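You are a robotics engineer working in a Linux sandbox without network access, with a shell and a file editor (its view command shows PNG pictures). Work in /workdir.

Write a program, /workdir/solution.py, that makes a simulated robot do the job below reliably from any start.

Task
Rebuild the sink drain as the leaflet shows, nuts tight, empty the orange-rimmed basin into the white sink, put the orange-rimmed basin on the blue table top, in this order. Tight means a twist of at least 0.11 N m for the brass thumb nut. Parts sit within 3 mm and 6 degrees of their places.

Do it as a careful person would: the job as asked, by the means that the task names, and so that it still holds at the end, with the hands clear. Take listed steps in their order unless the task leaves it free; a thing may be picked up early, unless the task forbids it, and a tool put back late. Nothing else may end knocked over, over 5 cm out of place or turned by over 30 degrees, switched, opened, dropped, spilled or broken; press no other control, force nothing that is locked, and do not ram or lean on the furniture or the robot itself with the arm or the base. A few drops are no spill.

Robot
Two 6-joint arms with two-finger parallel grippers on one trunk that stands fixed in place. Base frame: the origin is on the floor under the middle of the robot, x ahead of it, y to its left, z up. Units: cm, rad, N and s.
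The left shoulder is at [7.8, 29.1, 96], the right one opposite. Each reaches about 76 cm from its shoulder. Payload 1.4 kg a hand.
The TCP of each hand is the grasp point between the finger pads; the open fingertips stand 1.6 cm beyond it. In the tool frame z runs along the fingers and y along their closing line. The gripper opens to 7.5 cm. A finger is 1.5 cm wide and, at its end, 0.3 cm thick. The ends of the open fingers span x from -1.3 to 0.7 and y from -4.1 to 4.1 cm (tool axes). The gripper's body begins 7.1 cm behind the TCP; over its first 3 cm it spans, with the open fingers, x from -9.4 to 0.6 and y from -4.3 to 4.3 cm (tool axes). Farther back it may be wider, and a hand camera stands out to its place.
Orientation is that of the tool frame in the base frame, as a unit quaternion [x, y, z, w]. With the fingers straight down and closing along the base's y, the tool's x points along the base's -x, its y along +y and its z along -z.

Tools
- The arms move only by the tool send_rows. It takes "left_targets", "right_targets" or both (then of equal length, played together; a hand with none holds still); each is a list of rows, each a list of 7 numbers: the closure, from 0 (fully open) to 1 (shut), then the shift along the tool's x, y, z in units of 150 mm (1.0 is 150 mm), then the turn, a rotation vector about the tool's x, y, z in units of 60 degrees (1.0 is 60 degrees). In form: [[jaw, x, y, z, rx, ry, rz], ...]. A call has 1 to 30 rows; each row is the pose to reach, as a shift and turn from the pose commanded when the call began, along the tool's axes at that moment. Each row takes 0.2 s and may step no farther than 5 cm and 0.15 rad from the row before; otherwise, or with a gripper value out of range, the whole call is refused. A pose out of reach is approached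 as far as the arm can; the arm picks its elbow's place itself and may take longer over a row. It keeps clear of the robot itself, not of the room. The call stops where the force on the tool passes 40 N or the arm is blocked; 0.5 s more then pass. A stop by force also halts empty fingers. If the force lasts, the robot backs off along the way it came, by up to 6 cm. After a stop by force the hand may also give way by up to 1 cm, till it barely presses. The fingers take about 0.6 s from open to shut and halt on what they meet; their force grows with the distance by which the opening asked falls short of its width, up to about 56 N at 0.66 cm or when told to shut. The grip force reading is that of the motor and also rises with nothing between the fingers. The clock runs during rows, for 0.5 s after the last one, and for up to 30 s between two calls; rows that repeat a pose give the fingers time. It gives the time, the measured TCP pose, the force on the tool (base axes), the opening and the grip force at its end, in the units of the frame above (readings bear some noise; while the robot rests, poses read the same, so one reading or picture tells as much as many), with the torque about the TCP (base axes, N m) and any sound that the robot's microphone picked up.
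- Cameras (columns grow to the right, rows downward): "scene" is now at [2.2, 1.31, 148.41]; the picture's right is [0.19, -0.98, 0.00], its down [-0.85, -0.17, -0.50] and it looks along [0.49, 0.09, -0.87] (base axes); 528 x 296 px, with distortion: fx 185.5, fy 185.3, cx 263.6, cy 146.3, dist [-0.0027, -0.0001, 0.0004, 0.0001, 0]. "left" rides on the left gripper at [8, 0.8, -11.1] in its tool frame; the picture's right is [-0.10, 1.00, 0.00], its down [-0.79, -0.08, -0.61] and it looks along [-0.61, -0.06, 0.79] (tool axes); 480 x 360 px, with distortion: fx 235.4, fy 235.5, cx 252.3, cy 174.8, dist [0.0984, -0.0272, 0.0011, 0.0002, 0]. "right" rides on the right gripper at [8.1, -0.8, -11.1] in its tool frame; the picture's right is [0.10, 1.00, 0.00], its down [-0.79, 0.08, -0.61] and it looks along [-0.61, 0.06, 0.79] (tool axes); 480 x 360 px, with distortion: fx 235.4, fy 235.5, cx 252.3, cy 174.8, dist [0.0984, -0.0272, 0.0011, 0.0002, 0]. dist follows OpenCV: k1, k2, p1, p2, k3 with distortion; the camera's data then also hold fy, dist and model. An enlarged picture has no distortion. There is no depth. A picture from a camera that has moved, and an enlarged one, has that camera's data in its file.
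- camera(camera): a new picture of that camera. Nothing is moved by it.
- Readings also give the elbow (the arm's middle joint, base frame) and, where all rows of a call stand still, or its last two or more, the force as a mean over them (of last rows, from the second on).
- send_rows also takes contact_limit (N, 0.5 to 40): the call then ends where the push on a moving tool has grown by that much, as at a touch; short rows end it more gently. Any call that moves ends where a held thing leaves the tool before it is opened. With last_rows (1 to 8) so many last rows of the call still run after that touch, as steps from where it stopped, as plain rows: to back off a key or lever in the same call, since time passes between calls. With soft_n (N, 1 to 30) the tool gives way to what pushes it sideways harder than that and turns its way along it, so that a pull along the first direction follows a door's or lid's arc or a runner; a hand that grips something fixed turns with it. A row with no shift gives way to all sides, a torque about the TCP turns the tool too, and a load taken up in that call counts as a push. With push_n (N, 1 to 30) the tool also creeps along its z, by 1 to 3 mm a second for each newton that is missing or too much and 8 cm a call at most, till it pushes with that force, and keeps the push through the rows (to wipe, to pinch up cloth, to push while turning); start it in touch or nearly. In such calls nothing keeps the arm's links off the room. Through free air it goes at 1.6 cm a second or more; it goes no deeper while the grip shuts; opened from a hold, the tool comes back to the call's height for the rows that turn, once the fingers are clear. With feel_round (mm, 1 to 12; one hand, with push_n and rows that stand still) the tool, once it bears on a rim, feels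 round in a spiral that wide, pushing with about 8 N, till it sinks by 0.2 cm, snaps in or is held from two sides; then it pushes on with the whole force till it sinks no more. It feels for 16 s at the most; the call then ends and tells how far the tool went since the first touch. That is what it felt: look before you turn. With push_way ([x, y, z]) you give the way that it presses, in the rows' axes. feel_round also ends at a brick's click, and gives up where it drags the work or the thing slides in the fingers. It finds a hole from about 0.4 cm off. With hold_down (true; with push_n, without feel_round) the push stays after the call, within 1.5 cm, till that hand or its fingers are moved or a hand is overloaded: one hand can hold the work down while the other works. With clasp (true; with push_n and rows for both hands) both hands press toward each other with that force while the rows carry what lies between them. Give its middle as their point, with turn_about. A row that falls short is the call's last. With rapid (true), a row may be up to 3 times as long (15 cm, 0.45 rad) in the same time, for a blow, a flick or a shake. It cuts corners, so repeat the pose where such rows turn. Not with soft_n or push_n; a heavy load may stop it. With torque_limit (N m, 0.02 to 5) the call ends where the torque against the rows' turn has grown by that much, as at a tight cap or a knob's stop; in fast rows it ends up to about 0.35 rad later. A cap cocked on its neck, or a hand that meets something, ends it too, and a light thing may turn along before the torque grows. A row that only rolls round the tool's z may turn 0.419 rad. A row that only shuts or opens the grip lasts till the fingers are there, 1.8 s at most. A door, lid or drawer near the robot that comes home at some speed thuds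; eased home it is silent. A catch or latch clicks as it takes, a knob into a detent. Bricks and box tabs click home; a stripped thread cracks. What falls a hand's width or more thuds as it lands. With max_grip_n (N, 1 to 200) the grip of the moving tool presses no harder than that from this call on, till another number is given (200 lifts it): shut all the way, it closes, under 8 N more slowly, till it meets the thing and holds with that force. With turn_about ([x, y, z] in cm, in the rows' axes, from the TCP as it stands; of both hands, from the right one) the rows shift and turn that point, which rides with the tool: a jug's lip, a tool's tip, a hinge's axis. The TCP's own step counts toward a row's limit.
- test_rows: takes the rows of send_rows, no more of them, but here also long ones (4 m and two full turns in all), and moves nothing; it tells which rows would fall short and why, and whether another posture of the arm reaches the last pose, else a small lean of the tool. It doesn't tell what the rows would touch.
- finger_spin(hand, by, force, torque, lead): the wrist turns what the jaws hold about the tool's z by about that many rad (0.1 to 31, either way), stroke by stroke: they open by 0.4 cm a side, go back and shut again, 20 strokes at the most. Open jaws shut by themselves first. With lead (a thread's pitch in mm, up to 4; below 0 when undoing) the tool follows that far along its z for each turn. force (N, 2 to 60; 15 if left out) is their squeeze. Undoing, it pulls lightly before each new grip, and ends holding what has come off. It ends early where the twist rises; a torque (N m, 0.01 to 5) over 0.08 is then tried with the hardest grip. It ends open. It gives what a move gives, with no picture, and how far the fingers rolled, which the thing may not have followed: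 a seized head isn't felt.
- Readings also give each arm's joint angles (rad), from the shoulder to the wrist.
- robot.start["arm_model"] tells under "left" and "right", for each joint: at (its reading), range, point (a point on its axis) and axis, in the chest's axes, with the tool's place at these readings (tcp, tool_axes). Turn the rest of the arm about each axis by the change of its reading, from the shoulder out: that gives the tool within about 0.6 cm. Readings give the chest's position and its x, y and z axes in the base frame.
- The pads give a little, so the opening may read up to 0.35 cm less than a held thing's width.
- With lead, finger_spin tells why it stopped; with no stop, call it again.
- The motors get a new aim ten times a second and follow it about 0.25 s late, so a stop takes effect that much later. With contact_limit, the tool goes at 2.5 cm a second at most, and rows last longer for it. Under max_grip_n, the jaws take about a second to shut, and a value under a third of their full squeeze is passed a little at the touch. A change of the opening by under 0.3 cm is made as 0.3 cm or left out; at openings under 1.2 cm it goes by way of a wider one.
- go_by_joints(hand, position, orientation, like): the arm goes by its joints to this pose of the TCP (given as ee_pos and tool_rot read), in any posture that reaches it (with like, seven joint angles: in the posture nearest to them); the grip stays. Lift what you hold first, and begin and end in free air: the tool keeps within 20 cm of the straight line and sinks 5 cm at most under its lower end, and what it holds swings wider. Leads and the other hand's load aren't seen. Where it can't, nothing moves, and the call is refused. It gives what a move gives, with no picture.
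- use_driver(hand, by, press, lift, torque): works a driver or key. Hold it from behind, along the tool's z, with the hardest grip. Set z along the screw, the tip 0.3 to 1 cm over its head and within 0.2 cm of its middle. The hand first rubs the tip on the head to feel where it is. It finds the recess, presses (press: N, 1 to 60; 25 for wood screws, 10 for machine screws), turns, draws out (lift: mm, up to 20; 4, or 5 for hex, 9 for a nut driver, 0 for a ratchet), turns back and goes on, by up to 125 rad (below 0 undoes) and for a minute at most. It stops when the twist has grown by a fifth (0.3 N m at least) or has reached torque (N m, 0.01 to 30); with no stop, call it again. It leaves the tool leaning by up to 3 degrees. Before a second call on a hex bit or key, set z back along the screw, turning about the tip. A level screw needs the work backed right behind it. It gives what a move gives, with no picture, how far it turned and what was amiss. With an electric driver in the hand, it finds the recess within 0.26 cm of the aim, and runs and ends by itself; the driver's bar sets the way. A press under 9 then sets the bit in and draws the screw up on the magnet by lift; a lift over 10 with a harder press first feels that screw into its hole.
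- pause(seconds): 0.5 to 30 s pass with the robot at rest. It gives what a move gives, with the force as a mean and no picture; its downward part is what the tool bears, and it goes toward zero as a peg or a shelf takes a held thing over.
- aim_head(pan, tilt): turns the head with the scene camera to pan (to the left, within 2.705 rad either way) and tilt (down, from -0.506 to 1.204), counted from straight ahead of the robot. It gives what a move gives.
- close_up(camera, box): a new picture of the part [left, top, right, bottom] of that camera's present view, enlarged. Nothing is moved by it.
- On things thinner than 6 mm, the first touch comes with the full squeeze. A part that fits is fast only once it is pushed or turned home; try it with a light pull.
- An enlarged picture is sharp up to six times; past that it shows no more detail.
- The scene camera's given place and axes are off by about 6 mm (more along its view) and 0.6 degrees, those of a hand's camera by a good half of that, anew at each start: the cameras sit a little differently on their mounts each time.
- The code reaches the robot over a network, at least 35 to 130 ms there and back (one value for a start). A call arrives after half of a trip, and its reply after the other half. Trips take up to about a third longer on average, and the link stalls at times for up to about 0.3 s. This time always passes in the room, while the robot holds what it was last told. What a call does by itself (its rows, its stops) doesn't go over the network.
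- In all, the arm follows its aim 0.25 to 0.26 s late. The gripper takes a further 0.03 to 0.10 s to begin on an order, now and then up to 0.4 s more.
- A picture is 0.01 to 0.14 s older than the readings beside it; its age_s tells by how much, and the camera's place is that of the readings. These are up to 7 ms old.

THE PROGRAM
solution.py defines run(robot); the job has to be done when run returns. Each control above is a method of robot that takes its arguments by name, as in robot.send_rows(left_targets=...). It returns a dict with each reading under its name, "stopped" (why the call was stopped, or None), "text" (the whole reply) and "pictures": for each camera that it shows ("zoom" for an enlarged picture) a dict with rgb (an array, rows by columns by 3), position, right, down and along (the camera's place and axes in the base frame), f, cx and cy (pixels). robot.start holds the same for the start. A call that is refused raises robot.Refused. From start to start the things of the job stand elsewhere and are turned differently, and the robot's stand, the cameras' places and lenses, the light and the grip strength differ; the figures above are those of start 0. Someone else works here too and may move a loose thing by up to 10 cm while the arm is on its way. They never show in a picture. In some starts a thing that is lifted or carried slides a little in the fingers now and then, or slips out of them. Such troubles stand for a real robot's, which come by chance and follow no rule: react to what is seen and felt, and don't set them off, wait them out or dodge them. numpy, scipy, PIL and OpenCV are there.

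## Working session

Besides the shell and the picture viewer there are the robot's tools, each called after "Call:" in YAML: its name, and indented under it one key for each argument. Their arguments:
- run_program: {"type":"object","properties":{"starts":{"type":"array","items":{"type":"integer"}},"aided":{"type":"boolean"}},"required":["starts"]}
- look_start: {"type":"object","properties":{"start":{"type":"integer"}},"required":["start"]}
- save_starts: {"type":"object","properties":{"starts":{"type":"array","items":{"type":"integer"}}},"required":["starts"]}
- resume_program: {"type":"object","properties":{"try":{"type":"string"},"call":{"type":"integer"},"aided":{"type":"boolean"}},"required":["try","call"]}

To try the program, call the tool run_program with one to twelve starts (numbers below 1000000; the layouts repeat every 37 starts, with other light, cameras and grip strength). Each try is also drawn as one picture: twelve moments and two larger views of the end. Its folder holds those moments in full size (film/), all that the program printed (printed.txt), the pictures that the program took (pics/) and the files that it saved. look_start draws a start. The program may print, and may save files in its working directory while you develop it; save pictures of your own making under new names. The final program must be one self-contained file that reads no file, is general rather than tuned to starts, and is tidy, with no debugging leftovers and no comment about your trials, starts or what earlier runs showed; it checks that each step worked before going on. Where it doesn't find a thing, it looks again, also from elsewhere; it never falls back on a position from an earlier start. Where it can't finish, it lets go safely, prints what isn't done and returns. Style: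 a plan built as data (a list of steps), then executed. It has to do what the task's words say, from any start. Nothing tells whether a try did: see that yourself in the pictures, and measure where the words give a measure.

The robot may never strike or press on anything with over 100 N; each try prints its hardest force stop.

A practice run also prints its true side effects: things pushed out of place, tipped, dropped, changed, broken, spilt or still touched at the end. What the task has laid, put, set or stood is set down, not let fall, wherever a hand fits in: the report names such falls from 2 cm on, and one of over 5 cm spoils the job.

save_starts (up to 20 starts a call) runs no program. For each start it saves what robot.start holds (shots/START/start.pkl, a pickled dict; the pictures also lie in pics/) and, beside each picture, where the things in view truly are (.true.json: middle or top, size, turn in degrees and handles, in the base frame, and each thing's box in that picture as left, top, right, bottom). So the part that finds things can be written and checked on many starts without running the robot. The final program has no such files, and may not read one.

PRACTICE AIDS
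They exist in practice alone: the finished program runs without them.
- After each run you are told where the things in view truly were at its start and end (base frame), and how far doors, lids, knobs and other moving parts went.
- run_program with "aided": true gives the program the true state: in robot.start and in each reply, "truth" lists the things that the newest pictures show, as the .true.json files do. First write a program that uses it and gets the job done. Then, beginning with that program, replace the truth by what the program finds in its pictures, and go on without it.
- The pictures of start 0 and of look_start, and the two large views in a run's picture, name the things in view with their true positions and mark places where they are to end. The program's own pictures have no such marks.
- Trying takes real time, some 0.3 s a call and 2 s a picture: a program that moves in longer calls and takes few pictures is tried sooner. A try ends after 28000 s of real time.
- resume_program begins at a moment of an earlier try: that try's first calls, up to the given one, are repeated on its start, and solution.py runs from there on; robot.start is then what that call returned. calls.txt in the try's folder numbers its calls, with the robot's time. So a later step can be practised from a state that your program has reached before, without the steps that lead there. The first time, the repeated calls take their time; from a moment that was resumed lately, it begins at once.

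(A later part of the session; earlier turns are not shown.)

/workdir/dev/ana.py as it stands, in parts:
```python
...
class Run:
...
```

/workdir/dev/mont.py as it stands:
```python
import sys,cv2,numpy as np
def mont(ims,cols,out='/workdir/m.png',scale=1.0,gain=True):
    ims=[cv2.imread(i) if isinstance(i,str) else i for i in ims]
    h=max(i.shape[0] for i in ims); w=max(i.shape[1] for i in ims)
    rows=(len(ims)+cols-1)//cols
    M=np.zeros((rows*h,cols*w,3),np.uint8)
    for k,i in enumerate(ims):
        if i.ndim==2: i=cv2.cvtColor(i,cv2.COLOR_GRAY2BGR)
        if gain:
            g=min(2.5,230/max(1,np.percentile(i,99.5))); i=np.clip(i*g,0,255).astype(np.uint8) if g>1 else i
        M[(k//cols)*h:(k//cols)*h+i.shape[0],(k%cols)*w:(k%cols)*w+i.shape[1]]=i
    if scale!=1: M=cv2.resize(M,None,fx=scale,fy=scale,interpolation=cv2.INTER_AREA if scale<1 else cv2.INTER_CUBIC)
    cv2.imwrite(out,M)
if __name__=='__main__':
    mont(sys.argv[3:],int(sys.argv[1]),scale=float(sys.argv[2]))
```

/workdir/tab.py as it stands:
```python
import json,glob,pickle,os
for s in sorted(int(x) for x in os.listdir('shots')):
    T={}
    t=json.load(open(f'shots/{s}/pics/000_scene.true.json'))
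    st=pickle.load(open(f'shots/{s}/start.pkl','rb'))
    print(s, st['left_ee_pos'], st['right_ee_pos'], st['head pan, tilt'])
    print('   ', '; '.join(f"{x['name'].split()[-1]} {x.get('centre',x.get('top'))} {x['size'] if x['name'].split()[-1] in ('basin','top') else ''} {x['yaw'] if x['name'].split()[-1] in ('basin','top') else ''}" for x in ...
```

```bash
cd /workdir/dev; cat dbg.py t6.py t7.py build.sh res.py; cd ..; python3 tab.py
```

```text
# ================= development wrapper (not part of the final program)
import pickle, time, traceback, copy
np.set_printoptions(precision=2, suppress=True, linewidth=220)
CALLS, FITS, NPIC, CHECK = [], [], [3], {}
_call = Link.call
def call(self, control, **a):
    r = _call(self, control, **a)
    for p in r.get('pictures', {}).values():
        p['index'] = NPIC[0]; NPIC[0] += 1
    extra = [l for l in r['text'].split('\n') if not l.startswith(('left_', 'right_', 'chest', 'head', 'clock')) and 'joints allow' not in l and not (l.startswith('stops so far') and ';' not in l)] if 'left_ee_pos' in r else []
    CALLS.append((control, a, {k: v for k, v in r.items() if k not in ('pictures',)}))
    if extra: say('  >>', control, '; '.join(extra)[:260])
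    return r
Link.call = call
def clock(): return next((c[2]['clock'] for c in CALLS[::-1] if 'clock' in c[2]), 0)
LINES = []
def say(*a, loud=False):
    line = '[%d %.0fs p%d] ' % (len(CALLS), clock(), NPIC[0] - 1) + ' '.join(str(x) if not isinstance(x, float) else '%.2f' % x for x in a)
    LINES.append(line)
    if loud or LOUD: print(line)
LOUD = False
_vinit = View.__init__
def vinit(self, picture, white=None):
    _vinit(self, picture, white); self.index = picture.get('index')
View.__init__ = vinit
_bal = View.balance
def bal(self, white): _bal(self, white); self.white = white
View.balance = bal
def pack(x):
    if isinstance(x, Pose): return ('Pose', x.p, x.R)
    return x
def meta(view): return {k: pack(v) for k, v in view.__dict__.items() if k not in ('raw', 'image')}
_fit = fit
def fit(view, kind, guess, spread, tilt=0.02, rims=None, mask=None, **k):
    f = _fit(view, kind, guess, spread, tilt, rims, mask, **k)
    FITS.append(dict(view=meta(view), kind=kind, guess=pack(guess), spread=spread, tilt=tilt, rims=rims and [tuple(r.__dict__.values()) for r in rims], pose=pack(f.pose), support=f.support, seen=f.seen, error=f.error, call=len(CALLS)))
    LINES.append('      fit#%d p%s %s at %s d %s tilt %s sup %.2f seen %.2f err %.2f' % (len(FITS) - 1, view.index, kind, f.pose.p, f.pose.p - guess.p, np.degrees(f.pose.axis[:2]).round(1), f.support, f.seen, f.error))
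    return f
def truth(link):
    T = {}
    for t in CALLS[-1][2].get('truth', []) if CALLS else link.first.get('truth', []):
        n = t['name'].split()[-1]
        T[n + '2' if n in T else n] = t
    return T
def tr(link, n):
    t = truth(link).get(n)
    return None if t is None else (t['centre'], t['yaw'], t['tilt'])
def dump():
    pickle.dump(dict(calls=CALLS, fits=FITS, check=CHECK, npic=NPIC[0]), open('log.pkl', 'wb'))
    open('lines.txt', 'w').write('\n'.join(LINES) + '\n')
import base64, zlib
def freeze(x, memo):
    if isinstance(x, Link): return ('@link',)
    if type(x).__module__ == Pose.__module__ and not isinstance(x, type):
        if id(x) in memo: return ('@ref', id(x))
        memo[id(x)] = x
        return ('@obj', id(x), type(x).__name__, {k: freeze(v, memo) for k, v in x.__dict__.items()})
    if isinstance(x, dict): return {k: freeze(v, memo) for k, v in x.items()}
    if isinstance(x, list): return [freeze(v, memo) for v in x]
    if isinstance(x, tuple): return ('@tuple', [freeze(v, memo) for v in x])
    return x
def thaw(x, link, memo):
    if isinstance(x, tuple):
        if x[0] == '@link': return link
        if x[0] == '@ref': return memo[x[1]]
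        if x[0] == '@tuple': return tuple(thaw(v, link, memo) for v in x[1])
        o = memo[x[1]] = object.__new__(globals()[x[2]]); o.__dict__.update({k: thaw(v, link, memo) for k, v in x[3].items()}); return o
    if isinstance(x, dict): return {k: thaw(v, link, memo) for k, v in x.items()}
    if isinstance(x, list): return [thaw(v, link, memo) for v in x]
    return x
BASE = [0]
def checkpoint(name, site):
    CHECK[name] = dict(call=BASE[0] + len(CALLS), site=freeze(site, {}), last={k: v for k, v in site.link.last.items() if k not in ('pictures', 'text')},
                       first={'pictures': {c: dict(p, rgb=np.zeros(p['rgb'].shape, np.uint8)) for c, p in site.link.first['pictures'].items()}})
    say('CHECK', name, 'call', BASE[0] + len(CALLS))
STATE = None
def resumed(robot):
    c = pickle.loads(zlib.decompress(base64.b64decode(STATE))); link = Link(robot); link.first = dict(c['first'], truth=robot.start.get('truth', []))
    link.last = robot.start if 'left_ee_pos' in robot.start else c['last']; BASE[0] = c['call']
    return thaw(c['site'], link, {})
def around(c,r,h): return c+np.vstack([circle(r,0,12),circle(r,h,12)])
def tips_at(p,heading,lean): return Pose(p,hand_axes(heading,lean))@Pose(-TIP)
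def st(h,n,tag): say(tag,'gap',h.gap,'grip',h.grip_force,'F',h.force,'tip',h.pose()(TIP),'truth',tr(h.link,n))
def pick(s,h,n,c,R,H,ends,pre,hold,lean,turned=0,**o):
    hd=h.bearing(c)+turned
    h.set_gap(pre,rows=1); s.travel(h,tips_at(c+UP*(H+1.5),hd,lean)); h.settle(within=.2)
    f=fit(h.look(around(c,R+2,H)),n,Pose(c),0.7,0.02); c=f.pose.p; assert f.good(.5)
    h.settle(tips_at(c+UP*(H+0.6),hd,lean))
    v=h.look(around(c,R+1,H)); f=fit(v,n,Pose(c),0.3,0.02); c=f.pose.p; assert f.good(.5)
    yaw=find_holes(v,f.pose) if n=='grate' else 0
    h.settle(tips_at(c+UP*ends,hd,lean),tries=2); st(h,n,'down'); down=h.pose()
    h.set_gap(hold,rows=2,**o); st(h,n,'gripped'); held=down.inverse()@Pose(c,rot_z(yaw)); say('held0',held.p); held.p[1]=0
    h.move(h.goal.shifted(UP*2),5,rest=2); c=c+UP*2
    v=h.look(around(c,R+1,H)); f=fit(v,n,v.tool@held,0.25,0.04); st(h,n,'lifted'); assert f.good(.5)
    held=v.tool.inverse()@f.pose; say('held',held.p,'tilt',np.degrees(f.pose.axis[:2]))
    return held
def place(s,h,n,held,R,H,seat,release,lean,turned=0,first=2.5,second=0.2,off=np.zeros(3),stay=False):
    hd=h.bearing(s.drain)+turned; Rt=hand_axes(hd,lean); d=s.drain
    def pose(z):
        R_=swing(Rt@held.axis,UP)@Rt
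        if n=='grate': x=(R_@held.R)[:,0]; R_=rot_z(wrap(np.radians(89)-np.arctan2(x[1],x[0]),np.pi))@R_
        return Pose(d+off+UP*z-R_@held.p,R_)
    s.travel(h,pose(first),H)
    for z in (first,second):
        h.settle(pose(z))
        v=h.look(np.vstack([around(d,6,0),around(d+off+UP*z,R,H)]))
        f=fit(v,n,v.tool@held,0.15,0.04)
        g=fit(v,'drain',Pose(d),0.3,0.01)
        say('drain',g.pose.p-s.drain,g.support,'part',f.pose.p-g.pose.p,np.degrees(f.pose.axis[:2]),f.support); st(h,n,'z%.1f'%z)
        if g.support>.25: d=g.pose.p
        assert f.good(.5)
        P=f.pose
        if n=='grate':
            a=np.arctan2(P.R[1,0],P.R[0,0]); b=find_holes(v,P,a); say('holes',np.degrees(a),b and np.degrees(b)); P=Pose(P.p,swing(UP,P.axis)@rot_z(b or a))
        held=v.tool.inverse()@P
    h.settle(pose(z)); ok=h.press(pose(seat)); h.look(around(d,6,0)); st(h,n,'seated %s'%ok)
    if stay: return d,held
    h.set_gap(release); st(h,n,'released')
    if n=='ball': h.set_gap(1.3)
    h.move(h.goal.shifted(UP*(71-h.goal(TIP)[2])),5,rest=1); h.look(around(d,6,0)); st(h,n,'up')
XY=dict(cup=[49.6,16.8],ball=[44.6,33.5],ring=[40.5,25.5],funnel=[58.5,22.4],sieve=[39.5,48.7],grate=[55.4,37],nut=[36.7,35.5],nut2=[31.3,21])
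at=lambda n:np.r_[XY[n],74]+[1.15,-0.9,0]
def run(robot):
    try:
        s=resumed(robot); h=s.left
        held=pick(s,h,'funnel',at('funnel'),2.9,3.4,3.0,2.5,3.85,0.36); checkpoint('funnelheld',s)
        place(s,h,'funnel',held,2.9,3.4,-4.85,2.4,0.36,second=-1.8); checkpoint('funnel',s)
        held=pick(s,h,'sieve',at('sieve'),2.9,1.5,0.75,1.4,2.7,0.36); checkpoint('sieveheld',s)
        place(s,h,'sieve',held,2.9,1.5,-2.45,1.4,0.36); checkpoint('sieve',s)
        held=pick(s,h,'grate',at('grate'),4.7,2.2,1.0,2.6,0.6,0.36,turned=-0.5); checkpoint('grateheld',s)
        place(s,h,'grate',held,4.7,2.2,-0.5,2.4,0.36,first=3,second=1.5); checkpoint('grate',s)
        held=pick(s,h,'nut',at('nut'),0.9,1.4,0.6,3.0,1.2,0.36); checkpoint('nutheld',s)
        s.d,s.held=place(s,h,'nut',held,0.9,1.4,0.6,2.4,0.36,first=3,second=1.5,off=3.9*rot_z(np.radians(89))[:,0],stay=True); checkpoint('nut',s)
    except Exception: print(traceback.format_exc()[-600:])
    finally: dump()
#!/bin/bash
# build.sh [extra files]: src/*.py + extras -> solution.py ; src only -> dev/prog.py (importable)
cd /workdir/dev; cat src/*.py > prog.py; cat prog.py "$@" > /workdir/solution.py; python3 -m py_compile /workdir/solution.py
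# res.py RUN NAME : append the checkpoint to solution.py and print the resume call
import sys,pickle,glob,zlib,base64,os
a=sys.argv[1].split('.'); d=glob.glob('/workdir/runs/%03d_start%s'%(int(a[0]),a[1] if len(a)>1 else '*'))[0]; C=pickle.load(open(d+'/log.pkl','rb'))['check']
if len(sys.argv)<3: print({k:c['call'] for k,c in C.items()}); sys.exit()
c=C[sys.argv[2]]
open('/workdir/solution.py','a').write('\nSTATE = %r\nSTATE_NAME = %r\n'%(base64.b64encode(zlib.compress(pickle.dumps(c))).decode(),sys.argv[2])); print('resume',os.path.basename(d),'call',c['call'])
0 [29.26, 16.11, 101.19] [25.92, -8.52, 101.19] [0.192, 1.052]
    cup [64.1, 19.7, 76.0]  ; ball [30.8, 36.5, 75.1]  ; ring [29.9, 20.9, 74.4]  ; funnel [47.2, 20.6, 75.7]  ; sieve [38.4, 21.5, 74.7]  ; grate [49.3, 35.0, 75.1]  ; nut [24.2, 40.1, 74.7]  ; nut [38.5, 33.7, 74.7]  ; basin [51.3, -41.6, 79.8] [32.0, 30.7, 11.6] -43.0; top [57.9, -5.0, 74.0] [128.0, 70.0] -90.0; rest [30.9, 28.0, 74.2]  
1 [25.6, 47.2, 101.08] [25.75, -9.02, 101.22] [0.183, 1.051]
    cup [49.6, 16.8, 76.0]  ; ball [44.6, 33.5, 75.1]  ; ring [40.5, 25.5, 74.4]  ; funnel [58.5, 22.4, 75.7]  ; sieve [39.5, 48.7, 74.7]  ; grate [55.4, 37.0, 75.1]  ; nut [36.7, 35.5, 74.7]  ; nut [31.3, 21.0, 74.7]  ; basin [52.6, -47.5, 79.8] [32.0, 30.7, 11.6] -40.0; top [57.9, -5.0, 74.0] [128.0, 70.0] -90.0; rest [30.9, 28.0, 74.2]  
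2 [26.57, 45.55, 101.03] [25.36, -10.09, 101.17] [0.082, 1.045]
    cup [28.4, 18.5, 76.0]  ; ball [53.4, 11.5, 75.5]  ; ring [36.3, 16.5, 74.4]  ; funnel [62.3, 20.3, 75.7]  ; sieve [44.2, 22.7, 74.7]  ; grate [55.5, 43.1, 75.1]  ; nut [33.5, 41.5, 74.7]  ; nut [42.6, 39.2, 74.7]  ; basin [50.1, -48.1, 79.8] [32.0, 30.7, 11.6] -15.0; top [62.9, -5.0, 74.0] [128.0, 70.0] -90.0; rest [35.9, 28.0, 74.2]  
3 [22.43, 49.99, 101.08] [26.81, -3.87, 101.14] [-0.068, 1.056]
    cup [61.6, 38.9, 76.0]  ; ball [43.9, 42.9, 75.1]  ; ring [54.0, 30.4, 74.4]  ; funnel [24.5, 49.0, 75.7]  ; sieve [41.6, 29.7, 74.7]  ; grate [59.8, 49.7, 75.1]  ; nut [32.6, 47.4, 74.7]  ; nut [49.5, 44.8, 74.7]  ; basin [44.4, -35.7, 79.8] [32.0, 30.7, 11.6] 111.0; top [57.9, 5.0, 74.0] [128.0, 70.0] -90.0; rest [30.9, 38.0, 74.2]  
4 [26.43, 46.28, 101.13] [25.51, -9.88, 101.16] [0.086, 1.038]
    cup [56.4, 34.2, 76.0]  ; ball [45.9, 13.2, 75.1]  ; ring [46.3, 44.1, 74.4]  ; funnel [44.8, 26.6, 75.7]  ; sieve [32.5, 15.2, 74.7]  ; grate [60.1, 22.5, 75.1]  ; nut [47.2, 35.8, 74.7]  ; nut [39.4, 17.9, 74.7]  ; basin [55.3, -51.2, 79.8] [32.0, 30.7, 11.6] 28.0; top [62.9, -10.0, 74.0] [128.0, 70.0] -90.0; rest [35.9, 23.0, 74.2]  
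5 [27.91, 43.58, 100.97] [27.68, -18.66, 101.21] [0.007, 1.059]
    cup [34.7, 16.7, 76.0]  ; ball [27.0, 5.7, 75.5]  ; ring [31.8, 34.3, 74.4]  ; funnel [60.0, 8.3, 75.7]  ; sieve [43.3, 15.4, 74.7]  ; grate [53.9, 32.7, 75.1]  ; nut [62.5, 19.3, 74.7]  ; nut [44.9, 44.2, 74.7]  ; basin [45.0, -53.5, 79.8] [32.0, 30.7, 11.6] -60.0; top [57.9, -10.0, 74.0] [128.0, 70.0] -90.0; rest [30.9, 23.0, 74.2]  
6 [29.14, 16.3, 101.2] [26.85, -4.65, 101.19] [-0.023, 1.115]
    cup [31.9, 49.8, 76.0]  ; ball [23.9, 38.1, 75.1]  ; ring [48.7, 24.8, 74.4]  ; funnel [40.1, 26.7, 75.7]  ; sieve [35.2, 36.7, 74.7]  ; grate [48.1, 38.2, 75.1]  ; nut [25.5, 25.2, 74.7]  ; nut [28.4, 42.3, 74.7]  ; basin [46.9, -40.9, 79.8] [32.0, 30.7, 11.6] 22.0; top [52.9, 0.0, 74.0] [128.0, 70.0] -90.0; rest [25.9, 33.0, 74.2]  
7 [29.29, 16.16, 101.21] [26.0, -8.2, 101.21] [0.236, 1.08]
    cup [32.1, 36.2, 76.0]  ; ball [26.1, 39.7, 75.1]  ; ring [36.5, 44.6, 74.4]  ; funnel [48.6, 17.5, 75.7]  ; sieve [40.2, 27.4, 74.7]  ; grate [56.2, 32.9, 75.1]  ; nut [26.4, 27.8, 74.7]  ; nut [34.4, 20.4, 74.7]  ; basin [47.0, -46.1, 79.8] [32.0, 30.7, 11.6] -157.0; top [57.9, -5.0, 74.0] [128.0, 70.0] -90.0; rest [30.9, 28.0, 74.2]  
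8 [30.39, 13.89, 101.24] [25.26, -10.38, 101.18] [-0.042, 1.052]
    cup [39.6, 29.0, 76.0]  ; ball [35.4, 18.0, 75.1]  ; ring [26.7, 24.0, 74.4]  ; funnel [53.6, 18.7, 75.7]  ; sieve [24.1, 42.1, 74.7]  ; grate [40.0, 43.8, 75.1]  ; nut [47.2, 21.2, 74.7]  ; nut [40.2, 23.4, 74.7]  ; basin [41.0, -43.5, 79.8] [32.0, 30.7, 11.6] -162.0; top [52.9, 0.0, 74.0] [128.0, 70.0] -90.0; rest [25.9, 33.0, 74.2]  
9 [26.51, 6.74, 101.23] [31.96, -23.14, 101.2] [0.051, 1.152]
    cup [20.7, 32.9, 76.0]  ; ball [20.3, 12.1, 75.1]  ; ring [27.4, 11.5, 74.4]  ; funnel [45.1, 24.1, 75.7]  ; sieve [40.5, 10.3, 74.7]  ; grate [36.8, 36.1, 75.1]  ; nut [25.2, 19.5, 74.7]  ; nut [27.7, 27.3, 74.7]  ; basin [43.7, -50.5, 79.8] [32.0, 30.7, 11.6] 29.0; top [47.9, -10.0, 74.0] [128.0, 70.0] -90.0; rest [20.9, 23.0, 74.2]  
10 [19.71, 52.44, 101.11] [27.1, -3.08, 101.18] [-0.012, 1.052]
    cup [28.2, 44.1, 76.0]  ; ball [35.2, 42.8, 75.1]  ; ring [35.8, 29.5, 74.4]  ; funnel [52.5, 29.6, 75.7]  ; sieve [36.3, 53.8, 74.7]  ; grate [53.5, 40.1, 75.1]  ; nut [26.6, 55.2, 74.7]  ; nut [50.3, 48.9, 74.7]  ; basin [46.2, -35.4, 79.8] [32.0, 30.7, 11.6] -70.0; top [52.9, 5.0, 74.0] [128.0, 70.0] -90.0; rest [25.9, 38.0, 74.2]  
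11 [25.96, 46.25, 100.84] [25.44, -9.97, 101.14] [0.201, 1.089]
    cup [32.4, 35.2, 76.0]  ; ball [21.4, 16.0, 75.1]  ; ring [50.1, 42.0, 74.4]  ; funnel [27.3, 15.7, 75.7]  ; sieve [43.0, 12.0, 74.7]  ; grate [49.3, 21.6, 75.1]  ; nut [23.1, 32.2, 74.7]  ; nut [33.9, 19.5, 74.7]  ; basin [52.9, -44.6, 79.8] [32.0, 30.7, 11.6] 176.0; top [52.9, -10.0, 74.0] [128.0, 70.0] -90.0; rest [25.9, 23.0, 74.2]  
12 [22.08, 49.94, 101.27] [27.15, -2.52, 101.1] [-0.044, 1.066]
    cup [57.8, 35.9, 76.0]  ; ball [28.5, 23.5, 75.1]  ; ring [35.1, 31.4, 74.4]  ; funnel [46.5, 37.9, 75.7]  ; sieve [45.9, 29.3, 74.7]  ; grate [52.1, 50.9, 75.1]  ; nut [33.7, 52.6, 74.7]  ; nut [34.3, 48.8, 74.7]  ; basin [50.9, -34.2, 79.8] [32.0, 30.7, 11.6] -34.0; top [62.9, 5.0, 74.0] [128.0, 70.0] -90.0; rest [35.9, 38.0, 74.2]  
13 [32.97, 31.69, 101.21] [26.77, -4.98, 101.12] [0.019, 1.049]
    cup [52.0, 47.1, 76.0]  ; ball [36.5, 46.5, 75.1]  ; ring [33.4, 29.6, 74.4]  ; funnel [48.5, 24.7, 75.7]  ; sieve [28.7, 49.1, 74.7]  ; grate [46.1, 36.5, 75.1]  ; nut [43.2, 54.4, 74.7]  ; nut [36.5, 37.6, 74.7]  ; basin [46.2, -32.8, 79.8] [32.0, 30.7, 11.6] -13.0; top [57.9, 5.0, 74.0] [128.0, 70.0] -90.0; rest [30.9, 38.0, 74.2]  
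14 [32.52, 22.45, 101.18] [26.15, -7.97, 101.18] [0.019, 1.063]
    cup [42.6, 25.5, 76.0]  ; ball [57.8, 50.6, 75.1]  ; ring [28.1, 26.0, 74.4]  ; funnel [50.8, 24.5, 75.7]  ; sieve [30.7, 50.3, 74.7]  ; grate [41.9, 36.2, 75.1]  ; nut [35.1, 25.4, 74.7]  ; nut [42.0, 52.8, 74.7]  ; basin [53.6, -36.3, 79.8] [32.0, 30.7, 11.6] 169.0; top [57.9, 0.0, 74.0] [128.0, 70.0] -90.0; rest [30.9, 33.0, 74.2]  
15 [26.34, 45.67, 100.9] [29.77, -14.9, 101.17] [0.248, 1.093]
    cup [48.3, 17.0, 76.0]  ; ball [29.2, 20.1, 75.1]  ; ring [35.9, 27.4, 74.4]  ; funnel [57.2, 25.3, 75.7]  ; sieve [48.2, 30.7, 74.7]  ; grate [30.6, 39.7, 75.1]  ; nut [47.6, 23.7, 74.7]  ; nut [42.2, 13.6, 74.7]  ; basin [41.6, -46.2, 79.8] [32.0, 30.7, 11.6] -156.0; top [52.9, -5.0, 74.0] [128.0, 70.0] -90.0; rest [25.9, 28.0, 74.2]  
16 [27.18, 44.62, 101.02] [30.33, -13.94, 101.16] [-0.04, 0.885]
    cup [45.8, 27.8, 76.0]  ; ring [43.2, 17.7, 74.4]  ; funnel [51.7, 12.4, 75.7]  ; sieve [43.5, 38.7, 74.7]  ; grate [56.6, 23.1, 75.1]  ; nut [31.8, 8.4, 74.7]  ; nut [58.3, 32.9, 74.7]  ; basin [52.6, -47.2, 79.8] [32.0, 30.7, 11.6] -164.0; top [62.9, -10.0, 74.0] [128.0, 70.0] -90.0; rest [35.9, 23.0, 74.2]  
17 [29.65, 15.38, 101.21] [29.87, -14.79, 101.19] [0.075, 1.066]
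    cup [39.5, 50.1, 76.0]  ; ball [26.2, 3.9, 75.5]  ; ring [30.2, 19.0, 74.4]  ; funnel [45.5, 19.9, 75.7]  ; sieve [58.5, 16.5, 74.7]  ; grate [54.1, 40.6, 75.1]  ; nut [50.8, 26.8, 74.7]  ; nut [37.0, 13.5, 74.7]  ; basin [48.8, -46.6, 79.8] [32.0, 30.7, 11.6] -20.0; top [57.9, -5.0, 74.0] [128.0, 70.0] -90.0; rest [30.9, 28.0, 74.2]  
18 [31.72, 23.6, 101.22] [26.84, -5.07, 101.21] [-0.077, 1.086]
    cup [33.6, 33.3, 76.0]  ; ball [25.0, 48.6, 75.1]  ; ring [48.1, 29.6, 74.4]  ; funnel [37.4, 49.8, 75.7]  ; sieve [33.8, 41.2, 74.7]  ; grate [52.4, 44.2, 75.1]  ; nut [20.9, 37.7, 74.7]  ; nut [40.7, 36.3, 74.7]  ; basin [39.5, -34.0, 79.8] [32.0, 30.7, 11.6] -17.0; top [52.9, 5.0, 74.0] [128.0, 70.0] -90.0; rest [25.9, 38.0, 74.2]  
19 [25.73, 9.0, 101.22] [25.34, -9.98, 101.2] [0.159, 1.119]
    cup [24.3, 34.7, 76.0]  ; ball [34.0, 28.9, 75.1]  ; ring [23.6, 14.4, 74.4]  ; funnel [33.7, 11.1, 75.7]  ; sieve [47.5, 17.4, 74.7]  ; grate [48.3, 38.4, 75.1]  ; nut [29.6, 40.9, 74.7]  ; nut [21.3, 8.4, 74.7]  ; basin [44.2, -48.0, 79.8] [32.0, 30.7, 11.6] -124.0; top [52.9, -10.0, 74.0] [128.0, 70.0] -90.0; rest [25.9, 23.0, 74.2]  
```

View /workdir/start0/pics/000_scene.png

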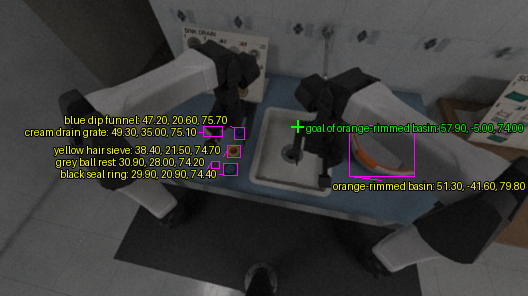

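```bash
cd /workdir; ls runs; ls runs/016_start1 runs/016_start1/film | head -60; cat dev/ana.py dev/t8.py dev/c1.py; grep -v "fit#" runs/016_start1/lines.txt | tail -40
```

```text
002_start1
003_start1
004_start1
005_start1
006_start1
007_start1
008_start1
009_start1
010_start1
011_start1
011_start8
012_start1
012_start8
013_start1
014_start1
015_start1
016_start1
017_start1
runs/016_start1:
calls.txt
film
film.png
lines.txt
log.pkl
pics
printed.txt
solution.py

runs/016_start1/film:
00_135s.png
01_150s.png
02_168s.png
03_178s.png
04_202s.png
05_225s.png
06_250s.png
07_278s.png
08_311s.png
09_328s.png
10_364s.png
11_399s.png
from prog import *
import pickle,glob,json,sys,os
from mont import mont
np.set_printoptions(precision=2,suppress=True,linewidth=200)
def unpack(x): return Pose(x[1],x[2]) if isinstance(x,tuple) and len(x)==3 and isinstance(x[0],str) else x
def rundir(d):
    a=str(d).split('.'); return glob.glob('/workdir/runs/%03d_start%s'%(int(a[0]),a[1] if len(a)>1 else '*'))[0]
class Run:
    def __init__(s,d=-1):
        s.dir=rundir(d)
        s.__dict__.update(pickle.load(open(s.dir+'/log.pkl','rb'))); s.pics=sorted(glob.glob(s.dir+'/pics/*.png'),key=lambda f:int(os.path.basename(f).split('_')[0]))
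        s.off=len(s.pics)-getattr(s,'npic',len(s.pics))
    def bgr(s,i): return cv2.imread(s.pics[i+s.off])
    def pic(s,i):
        p=json.load(open(s.pics[i+s.off][:-4]+'.json')); p['rgb']=s.bgr(i)[:,:,::-1]; return p
    def view(s,m):
        v=View(s.pic(m['index']),m['white']); v.__dict__.update({k:unpack(x) for k,x in m.items()}); return v
def show(v): return (255*(v.image[:,:,::-1]/max(.6,np.percentile(v.image,99))).clip(0,1)**.8).astype(np.uint8)
def draw(v,kind,pose,im=None,rims=None,col=(0,0,255)):
    im=show(v) if im is None else im
    P=pose(outline(kind,pose,v.camera.p,rims)[0])
    for u in v.pixels(P[v.sees(P)]): cv2.circle(im,tuple(np.int32(u*16).tolist()),10,col,-1,cv2.LINE_AA,4)
    return im
def pics(R,idx,cols=4,scale=0.7):
    ims=[]
    for i in idx:
        F=[f for f in R.fits if f['view']['index']==i]
        if F:
            v=R.view(F[-1]['view']); im=show(v); last={f['kind']:f for f in F}
            for f in last.values(): draw(R.view(f['view']),f['kind'],unpack(f['pose']),im,f['rims'] and [Rim(*r) for r in f['rims']],(0,0,255) if f['support']>.6 else (255,0,255))
        else: im=show(View(R.pic(i)))
        cv2.putText(im,str(i),(3,22),0,0.8,(0,255,0),2); ims.append(im)
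    mont(ims,cols,scale=scale,gain=False)
if __name__=='__main__':
    pics(Run(sys.argv[1]),eval('np.r_[%s]'%sys.argv[2]),int(sys.argv[3]) if len(sys.argv)>3 else 4,float(sys.argv[4]) if len(sys.argv)>4 else 0.7)
def run(robot):
    try:
        s=resumed(robot); h=s.left; out=[]
        def go(Q,tag,**o):
            h.lag[:]=0; h.send([forward(1,q) for q in Q],**o); out.append((tag,np.array(Q),h.joints_at(h.reading()),clock()))
        for place,(p,hd) in enumerate(((s.drain+[0,0,5],0),(s.drain+[-9,5,5],0.3))):
            P=tips_at(p,h.bearing(p)+hd,0.36); h.lag[:]=0; h.move(P); q0=h.joints_for(P); rng=np.random.default_rng(place)
            go([q0],'start')
            for k in range(3): s.link.call('pause',seconds=1.0); out.append(('pause',q0[None],h.joints_at(h.reading()),clock()))
            sg=np.array([1,1,-1,1,1,1])*np.array([.6,1,1.5,1.5,1,1])
            for k in list(range(1,8))+list(range(6,-8,-1))+list(range(-6,1)): go([q0+sg*0.004*k],'stair')
            for k in range(8):
                t=q0+rng.normal(size=6)*0.015; go([t],'jump'); go([t+sg*a*0.001 for a in (16,16,-13,-13,10,10,-7,-7,4,4,0)],'dither')
            for speed in (0.5,1.5,4):
                for k in range(2):
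                    for z in (-1.5,0):
                        a=h.aimed_at(); b=h.reading_for(P.shifted(UP*z)); n=int(1.5/speed/.2)+1
                        go([inverse(1,a.towards(b,(i+1)/n)) for i in range(n)],'line%.1f'%speed)
        CHECK['out']=out
    except Exception: print(traceback.format_exc()[-600:])
    finally: dump()
from ana import *
R=Run(17); O=R.check['out']
n=len(O)//2
for a,b in zip(O[:n],O[n:]):
    s=''
    for (tag,Q,q,t),q0 in ((a,O[0][1][-1]),(b,O[n][1][-1])):
        f=lambda x:' '.join('%3d'%round(v*1e3) for v in x)
        s+='%-7s'%tag+(' c%3d'%round((Q[-1][1]-q0[1])*1e3))+' lag '+f(q-Q[-1])+' xyz '+' '.join('%3d'%round(v*100) for v in forward(1,q).p-forward(1,Q[-1]).p)+' | '
    print(s)
[56 287s p11] held0 [0.31 0.03 2.3 ]
[58 288s p12] lifted gap 2.38 grip 0.00 F [ 0.5  0.2 -1. ] tip [40.55 47.89 76.18] truth ([39.0, 48.5, 76.2], 153.0, 1)
[58 288s p12] held [ 0.46 -0.01  2.3 ] tilt [ 0.59 -0.11]
[58 288s p12] CHECK sieveheld call 239
[67 301s p13] drain [ 0.08  0.03 -0.02] 0.44 part [0.01 0.02 2.47] [-0.24  0.02] 0.92
[67 301s p13] z2.5 gap 2.41 grip 0.00 F [-1.   1.2 -0.2] tip [48.22 -6.39 70.29] truth ([46.9, -5.0, 70.0], 84.0, 0)
[73 306s p14] drain [ 0.06  0.03 -0.05] 0.44 part [ 0.1  -0.02  0.26] [-0.03 -0.24] 0.86
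[73 306s p14] z0.2 gap 2.41 grip 0.00 F [-0.3 -0.9  0.6] tip [48.31 -6.48 68.05] truth ([47.0, -5.0, 67.8], 85.0, 0)
[76 309s p15] seated 0.4720812007195576 gap 2.41 grip 0.10 F [-1.   1.   1.3] tip [48.31 -6.55 65.81] truth ([47.1, -5.1, 65.6], 85.0, 0)
[77 311s p15] released gap 1.42 grip 0.00 F [-0.9  0.6  0.2] tip [48.4  -6.61 65.73] truth ([47.1, -5.1, 65.5], 85.0, 0)
[79 313s p16] up gap 1.42 grip 0.00 F [-0.5 -0.4  0.1] tip [48.11 -6.36 70.6 ] truth ([47.1, -5.1, 65.5], 85.0, 0)
[79 313s p16] CHECK sieve call 260
[94 330s p18] down gap 2.61 grip 0.10 F [-3.2  0.1  0.4] tip [56.8  36.09 74.63] truth ([55.4, 37.0, 75.1], -18.0, 0)
[95 331s p18] gripped gap 1.39 grip 38.30 F [ 0.4 -0.3  0.8] tip [56.85 36.07 74.65] truth ([55.5, 37.1, 75.1], -18.0, 0)
[95 331s p18] held0 [0.16 0.04 2.4 ]
[97 332s p19] lifted gap 1.39 grip 38.30 F [ 0.2  0.2 -1.4] tip [56.54 36.1  75.73] truth ([55.1, 37.1, 76.1], -18.0, 1)
[97 332s p19] held [ 0.14 -0.02  2.45] tilt [ 1.19 -0.54]
[97 332s p19] CHECK grateheld call 278
[106 344s p20] drain [ 0.2  -0.06  0.11] 0.40 part [ 0.02 -0.07  2.99] [0.21 0.24] 0.85
[106 344s p20] z3.0 gap 1.39 grip 37.30 F [ 5.5 -3.8 -1.3] tip [48.21 -6.21 70.99] truth ([46.9, -5.0, 71.0], -90.0, 0)
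[106 344s p20] holes -90.98 -92.08
[112 349s p21] drain [ 0.09 -0.14  0.09] 0.31 part [ 0.22 -0.04  1.41] [-0.2 -0.2] 0.85
[112 349s p21] z1.5 gap 1.39 grip 38.20 F [ 0.2  0.5 -0.6] tip [48.25 -6.3  69.38] truth ([47.1, -5.0, 69.4], -89.0, 1)
[112 349s p21] holes -91.21 -91.33
[116 353s p22] seated 1.4490218424851378 gap 1.39 grip 38.00 F [-1.7  2.1  3.8] tip [48.37 -6.59 68.91] truth ([47.3, -5.2, 69.0], -88.0, 0)
[117 354s p22] released gap 2.38 grip 0.00 F [-0.8  1.   3.3] tip [48.57 -6.71 68.85] truth ([47.3, -5.3, 69.0], -88.0, 0)
[119 355s p23] up gap 2.38 grip 0.00 F [ 1.2 -0.3 -0.4] tip [48.06 -6.23 70.5 ] truth ([46.8, -4.9, 67.5], -90.0, 0)
[119 355s p23] CHECK grate call 300
[134 374s p25] down gap 2.97 grip 0.00 F [ 0.1  0.9 -0.4] tip [37.94 34.63 74.48] truth ([36.7, 35.5, 74.7], -50.0, 0)
[135 375s p25] gripped gap 1.68 grip 50.70 F [-0.3 -0.2  0.3] tip [37.93 34.61 74.47] truth ([36.7, 35.5, 74.7], -50.0, 0)
[135 375s p25] held0 [0.13 0.01 2.14]
[137 376s p26] lifted gap 1.68 grip 50.50 F [-0.2 -0.8 -0.8] tip [37.64 34.65 76.19] truth ([36.3, 35.4, 76.4], -50.0, 1)
[137 376s p26] held [0.12 0.   2.24] tilt [ 1.28 -0.46]
[137 376s p26] CHECK nutheld call 318
[146 388s p27] drain [ 0.04  0.14 -0.08] 0.51 part [0.02 3.86 3.03] [0.53 0.2 ] 0.93
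[146 388s p27] z3.0 gap 1.68 grip 51.00 F [ 0.3 -1.1 -0.2] tip [48.04 -2.32 70.53] truth ([46.9, -1.2, 70.5], -99.0, 0)
[152 393s p28] drain [-0.1  -0.05 -0.08] 0.52 part [0.24 4.11 1.51] [ 0.42 -0.02] 0.91
[152 393s p28] z1.5 gap 1.68 grip 51.10 F [-0.4  0.3 -0.6] tip [48.09 -2.23 69.05] truth ([47.1, -0.9, 69.0], -99.0, 0)
[159 399s p29] seated 0.6286462223929448 gap 1.68 grip 51.00 F [ 0.3  0.4 -0.1] tip [48.26 -2.6  68.77] truth ([47.2, -1.3, 68.7], -99.0, 1)
[159 399s p29] CHECK nut call 340
```

```bash
cd /workdir/dev; ./build.sh; python3 c1.py; python3 - <<'E'
from ana import *
R=Run(17)
print(R.calls[5][2]['text'])
E
```

```text
start   c  0 lag   6  -7   6 -12   1   2 xyz  -1 -40  24 | start   c  0 lag   2  12 -12   9  -3   0 xyz  -9  -7 -25 | 
pause   c  0 lag   6  -8   8 -13   1   2 xyz  -2 -39  23 | pause   c  0 lag   2  12 -12   9  -3   0 xyz  -9  -7 -25 | 
pause   c  0 lag   6  -8   9 -14   1   2 xyz  -2 -37  22 | pause   c  0 lag   2  12 -12   9  -3   0 xyz  -9  -7 -25 | 
pause   c  0 lag   5  -7   6 -11   0   2 xyz  -3 -36  21 | pause   c  0 lag   2  11 -11   9  -3   0 xyz -10  -7 -25 | 
stair   c  4 lag   5  -5   3  -1   1  -2 xyz -14 -23  17 | stair   c  4 lag   2   8  -6   3  -2  -3 xyz  -9  -3 -23 | 
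stair   c  8 lag   4 -11  12  -8   2   0 xyz  -5 -16  27 | stair   c  8 lag   0   3   2  -5  -4  -4 xyz  -6   1 -16 | 
stair   c 12 lag   2 -14  15 -12  -2  -4 xyz   4 -16  34 | stair   c 12 lag  -4   0   4  -6  -9  -3 xyz   0   4  -7 | 
stair   c 16 lag   1   1  -7   2  -3  -2 xyz   7 -15  14 | stair   c 16 lag  -1  -5   5  -7  -1  -4 xyz   6  -2   9 | 
stair   c 20 lag  -2  -5   2  -5  -8  -6 xyz  13 -15  22 | stair   c 20 lag  -3  -6   4  -4   1  -1 xyz  16   3  19 | 
stair   c 24 lag  -2 -11  13 -14  -4   1 xyz  14 -10  25 | stair   c 24 lag  -4  -7   7 -11  -5  -4 xyz  20  -2  19 | 
stair   c 28 lag   1 -10  11  -9   3  -1 xyz   5  -7  24 | stair   c 28 lag  -1  -6   1  -1   0  -7 xyz  14  -1  22 | 
stair   c 24 lag   1   1 -10   7  -1   1 xyz   5 -16  19 | stair   c 24 lag   2  -1  -6   7   4  -2 xyz   6  -8  16 | 
stair   c 20 lag   2   5 -12   6   1   4 xyz   4 -16   5 | stair   c 20 lag   2   2   2  -2   4   1 xyz  -6   3 -12 | 
stair   c 16 lag   3   9 -19  12   4   0 xyz   0 -14  -3 | stair   c 16 lag   2   4   0   1   3   4 xyz -11   4 -17 | 
stair   c 12 lag   3   7  -5   4   4   3 xyz -14  -4 -23 | stair   c 12 lag   3   5  -3   7   3   1 xyz -18   6 -16 | 
stair   c  8 lag   2   7  -3   3   4   5 xyz -12   3 -27 | stair   c  8 lag   2   7  -6   9   5   0 xyz -10  10 -18 | 
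stair   c  4 lag   4   7  -2   1   8   0 xyz -15   1 -31 | stair   c  4 lag   1   6   0   5   2   7 xyz -18  14 -23 | 
stair   c  0 lag   6  12  -9   9   9   4 xyz -26  -2 -38 | stair   c  0 lag   1   6   2  -1   1   2 xyz -15  11 -28 | 
stair   c -4 lag   2   5   2   1   2   7 xyz -20   5 -29 | stair   c -4 lag   3  10  -6   6   5   4 xyz -15   6 -31 | 
stair   c -8 lag   2   4   5   1   5   3 xyz -23  14 -34 | stair   c -8 lag   1   8  -8   7  -1  -2 xyz  -5   0 -19 | 
stair   c-12 lag   0   4   2  -1  -2   0 xyz -15   5 -27 | stair   c-12 lag   3  12 -13  12   3   2 xyz  -8  -5 -25 | 
stair   c-16 lag   3   6  -2   2   3   3 xyz -15  -1 -27 | stair   c-16 lag   3  10 -12  14   6   6 xyz  -9   1 -19 | 
stair   c-20 lag   5  13 -13  12   6   7 xyz -24  -5 -34 | stair   c-20 lag   3   5   4  -4   6   1 xyz -16   8 -27 | 
stair   c-24 lag   2   2   6  -3   1   0 xyz -19   2 -23 | stair   c-24 lag   3   7  -1   1   6   5 xyz -14   4 -25 | 
stair   c-28 lag   2   3  -1   3   7   1 xyz -10   7 -17 | stair   c-28 lag   2   7  -9  10   4   0 xyz  -3   2 -11 | 
stair   c-24 lag   1  -3  12  -6   1  -3 xyz -15  10 -14 | stair   c-24 lag   0   2   0   4  -1  -4 xyz  -9  10 -10 | 
stair   c-20 lag   0  -3   5   2  -1  -6 xyz  -9  12   1 | stair   c-20 lag   1   1  -3   6  -4  -2 xyz  -9  -4   2 | 
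stair   c-16 lag  -2  -7  10  -3  -3  -3 xyz  -4  11   9 | stair   c-16 lag  -4  -3   0  -2  -8  -6 xyz  10  -4  13 | 
stair   c-12 lag  -3  -6   3   0  -3  -6 xyz   9   7  20 | stair   c-12 lag  -3  -4   2  -3  -5   0 xyz   8  -3  14 | 
stair   c -8 lag  -2  -8   4  -2  -1   1 xyz  12   2  29 | stair   c -8 lag  -4  -4   2  -5  -6  -6 xyz  18   0  14 | 
stair   c -4 lag  -2 -14  19 -15  -6  -3 xyz   6  -2  25 | stair   c -4 lag  -3  -7   7  -9  -5  -7 xyz  11   1  15 | 
stair   c  0 lag   2  -8   8  -6  -1  -4 xyz   1 -12  23 | stair   c  0 lag  -3  -5   5  -9  -5  -4 xyz  13  -2  12 | 
jump    c -2 lag  -1  -4   5  -5   4   0 xyz  13   4   9 | jump    c 12 lag  -3  -5  -1   1  -3   0 xyz  14  -3  21 | 
dither  c -2 lag  -1   8 -12  11   0   1 xyz   0   7 -11 | dither  c 12 lag   1   1  -1  -4   2   0 xyz   7 -10  -2 | 
jump    c 14 lag  -3  -5   5   6   0   3 xyz  -5  24  12 | jump    c  9 lag   2   7  -4   0   2   0 xyz  -3  -4 -20 | 
dither  c 14 lag  -2  -1  -4   8   2   3 xyz   6  10  15 | dither  c  9 lag  -1   3  -7   5   2  -1 xyz  13   0   2 | 
jump    c -3 lag   2  14  -7   8  -1   1 xyz -28   9 -55 | jump    c -2 lag   2  12  -8   7   1   1 xyz -13   0 -32 | 
dither  c -3 lag   2  10 -19  17   2   2 xyz  -9  -4  -8 | dither  c -2 lag   1   1  -1   3   1   1 xyz  -7   1  -3 | 
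jump    c 16 lag   4  -7  13 -17   5   1 xyz   3 -21   4 | jump    c -4 lag   0   3  -4   3  -2  -4 xyz  -3  -2  -5 | 
dither  c 16 lag   1  -4  10  -8   1   0 xyz  -7  -1  -3 | dither  c -4 lag   1  -3  -2   8  -2  -1 xyz  -8  -2  14 | 
jump    c  1 lag  -2  -4  28 -15  -3   4 xyz -30  31 -47 | jump    c-28 lag   7   2  10  -5   2   9 xyz -45  -5 -28 | 
dither  c  1 lag   1  -2   7  -2   1  -1 xyz -12   7  -7 | dither  c-28 lag   2   0  -5   7   0  -1 xyz  -3 -11  12 | 
jump    c -3 lag   3   5   0   2  -2  -1 xyz -25  -7 -27 | jump    c-17 lag   1  -9  16 -18  -3  -1 xyz  -6  -4   6 | 
dither  c -3 lag  -1   0  -9   6   1   3 xyz  14  -5  24 | dither  c-17 lag   3  -2  -1   3   1   2 xyz  -9  -9  10 | 
jump    c -2 lag  -1  -1  -4   4   4   1 xyz  14   4  17 | jump    c-25 lag   3   6   1   1   3   2 xyz -22   7 -27 | 
dither  c -2 lag  -1   6 -11  10  -1  -1 xyz   3   6  -3 | dither  c-25 lag   0   3  -1   1   0   1 xyz  -2   4  -9 | 
jump    c 12 lag  -5 -10  10  -7  -7  -3 xyz  18   7  27 | jump    c-14 lag  -3  -6   3  -3  -5  -1 xyz   9  -1  19 | 
dither  c 12 lag   0   2  -7   4   2   0 xyz   6  -3   5 | dither  c-14 lag  -1   5 -12  11  -1  -5 xyz  11  -4   4 | 
line0.5 c 30 lag   4  -8   9  -6   6   0 xyz  -7 -12  18 | line0.5 c 38 lag   0  -7   4  -2   0  -8 xyz   5  -2  21 | 
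line0.5 c  0 lag   0   6  10  -9   1  -1 xyz -18  17 -53 | line0.5 c  0 lag   0  11   3 -10  -1  -7 xyz  -8  11 -48 | 
line0.5 c 30 lag   1  -8   7  -5   2   1 xyz   5  -7  25 | line0.5 c 38 lag  -2  -5   0   5   0   1 xyz   7   6  19 | 
line0.5 c  0 lag   1  10   1  -7   0   0 xyz -11   3 -53 | line0.5 c  0 lag   1   7   1  -1   2   4 xyz -13  11 -30 | 
line1.5 c 30 lag   1  -7   5  -2   1   1 xyz   3  -5  24 | line1.5 c 38 lag   0  -6  -2   6  -1   3 xyz   3  -7  25 | 
line1.5 c  0 lag   2   3   8  -9   1   0 xyz -15   1 -35 | line1.5 c  0 lag   2   4   2   0   0   4 xyz -20   4 -20 | 
line1.5 c 30 lag   2 -10   8  -4   2   0 xyz   2  -9  31 | line1.5 c 38 lag   2  -6   1   7   0   3 xyz -10  -4  20 | 
line1.5 c  0 lag  -1   4  11 -10  -1  -1 xyz -13  15 -44 | line1.5 c  0 lag   0  10  -3  -2   0   3 xyz  -6   5 -35 | 
line4.0 c 30 lag   2 -12  10  -6   2   0 xyz   3 -12  37 | line4.0 c 38 lag   0  -2  -6  10   0   3 xyz   5  -5  19 | 
line4.0 c  0 lag   2   5  15 -14   2   1 xyz -29  11 -63 | line4.0 c  0 lag  -1   8  -2  -3  -1   1 xyz  -1   2 -28 | 
line4.0 c 30 lag   0 -14  11  -5   2   0 xyz   9  -3  44 | line4.0 c 38 lag   3  -4  -7  11   2   4 xyz   0 -19  28 | 
line4.0 c  0 lag  -1   4  12  -7   0  -1 xyz -21  23 -49 | line4.0 c  0 lag   1  15 -10   4   1   5 xyz  -4  -3 -40 | 
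clock: 88.7
left_ee_pos: [46.57, -4.49, 73.24]
left_tool_rot: [0.333, 0.931, -0.052, 0.142]
left_force: [-4.7, 3.9, 0.8]
left_wrist_torque: [-0.03, -0.04, 0.0]
left_finger_gap: 7.49
left_grasp_force: 0.0
left_joint angles: [0.705, 1.187, 0.0, 0.963, 0.688, 1.574, 0.019]
left_elbow: [26.19, 12.91, 105.9]
right_ee_pos: [15.35, -50.46, 97.78]
right_tool_rot: [0.502, 0.865, 0.005, -0.01]
right_force: [-0.5, 0.3, -0.1]
right_wrist_torque: [0.01, -0.01, 0.04]
right_finger_gap: 7.46
right_grasp_force: 0.1
right_joint angles: [-1.126, 0.009, 0.0, 1.831, 1.326, 1.574, -0.073]
right_elbow: [7.0, -31.99, 122.42]
left joints allow a turn about the tool's z of: [2.094, -2.094]
chest position: [0.01, 0.0, 96.0]
chest axes: [[1.0, 0.0, 0.0], [0.0, 1.0, 0.0], [0.0, 0.0, 1.0]]
head pan, tilt: [0.15, 0.998]
```

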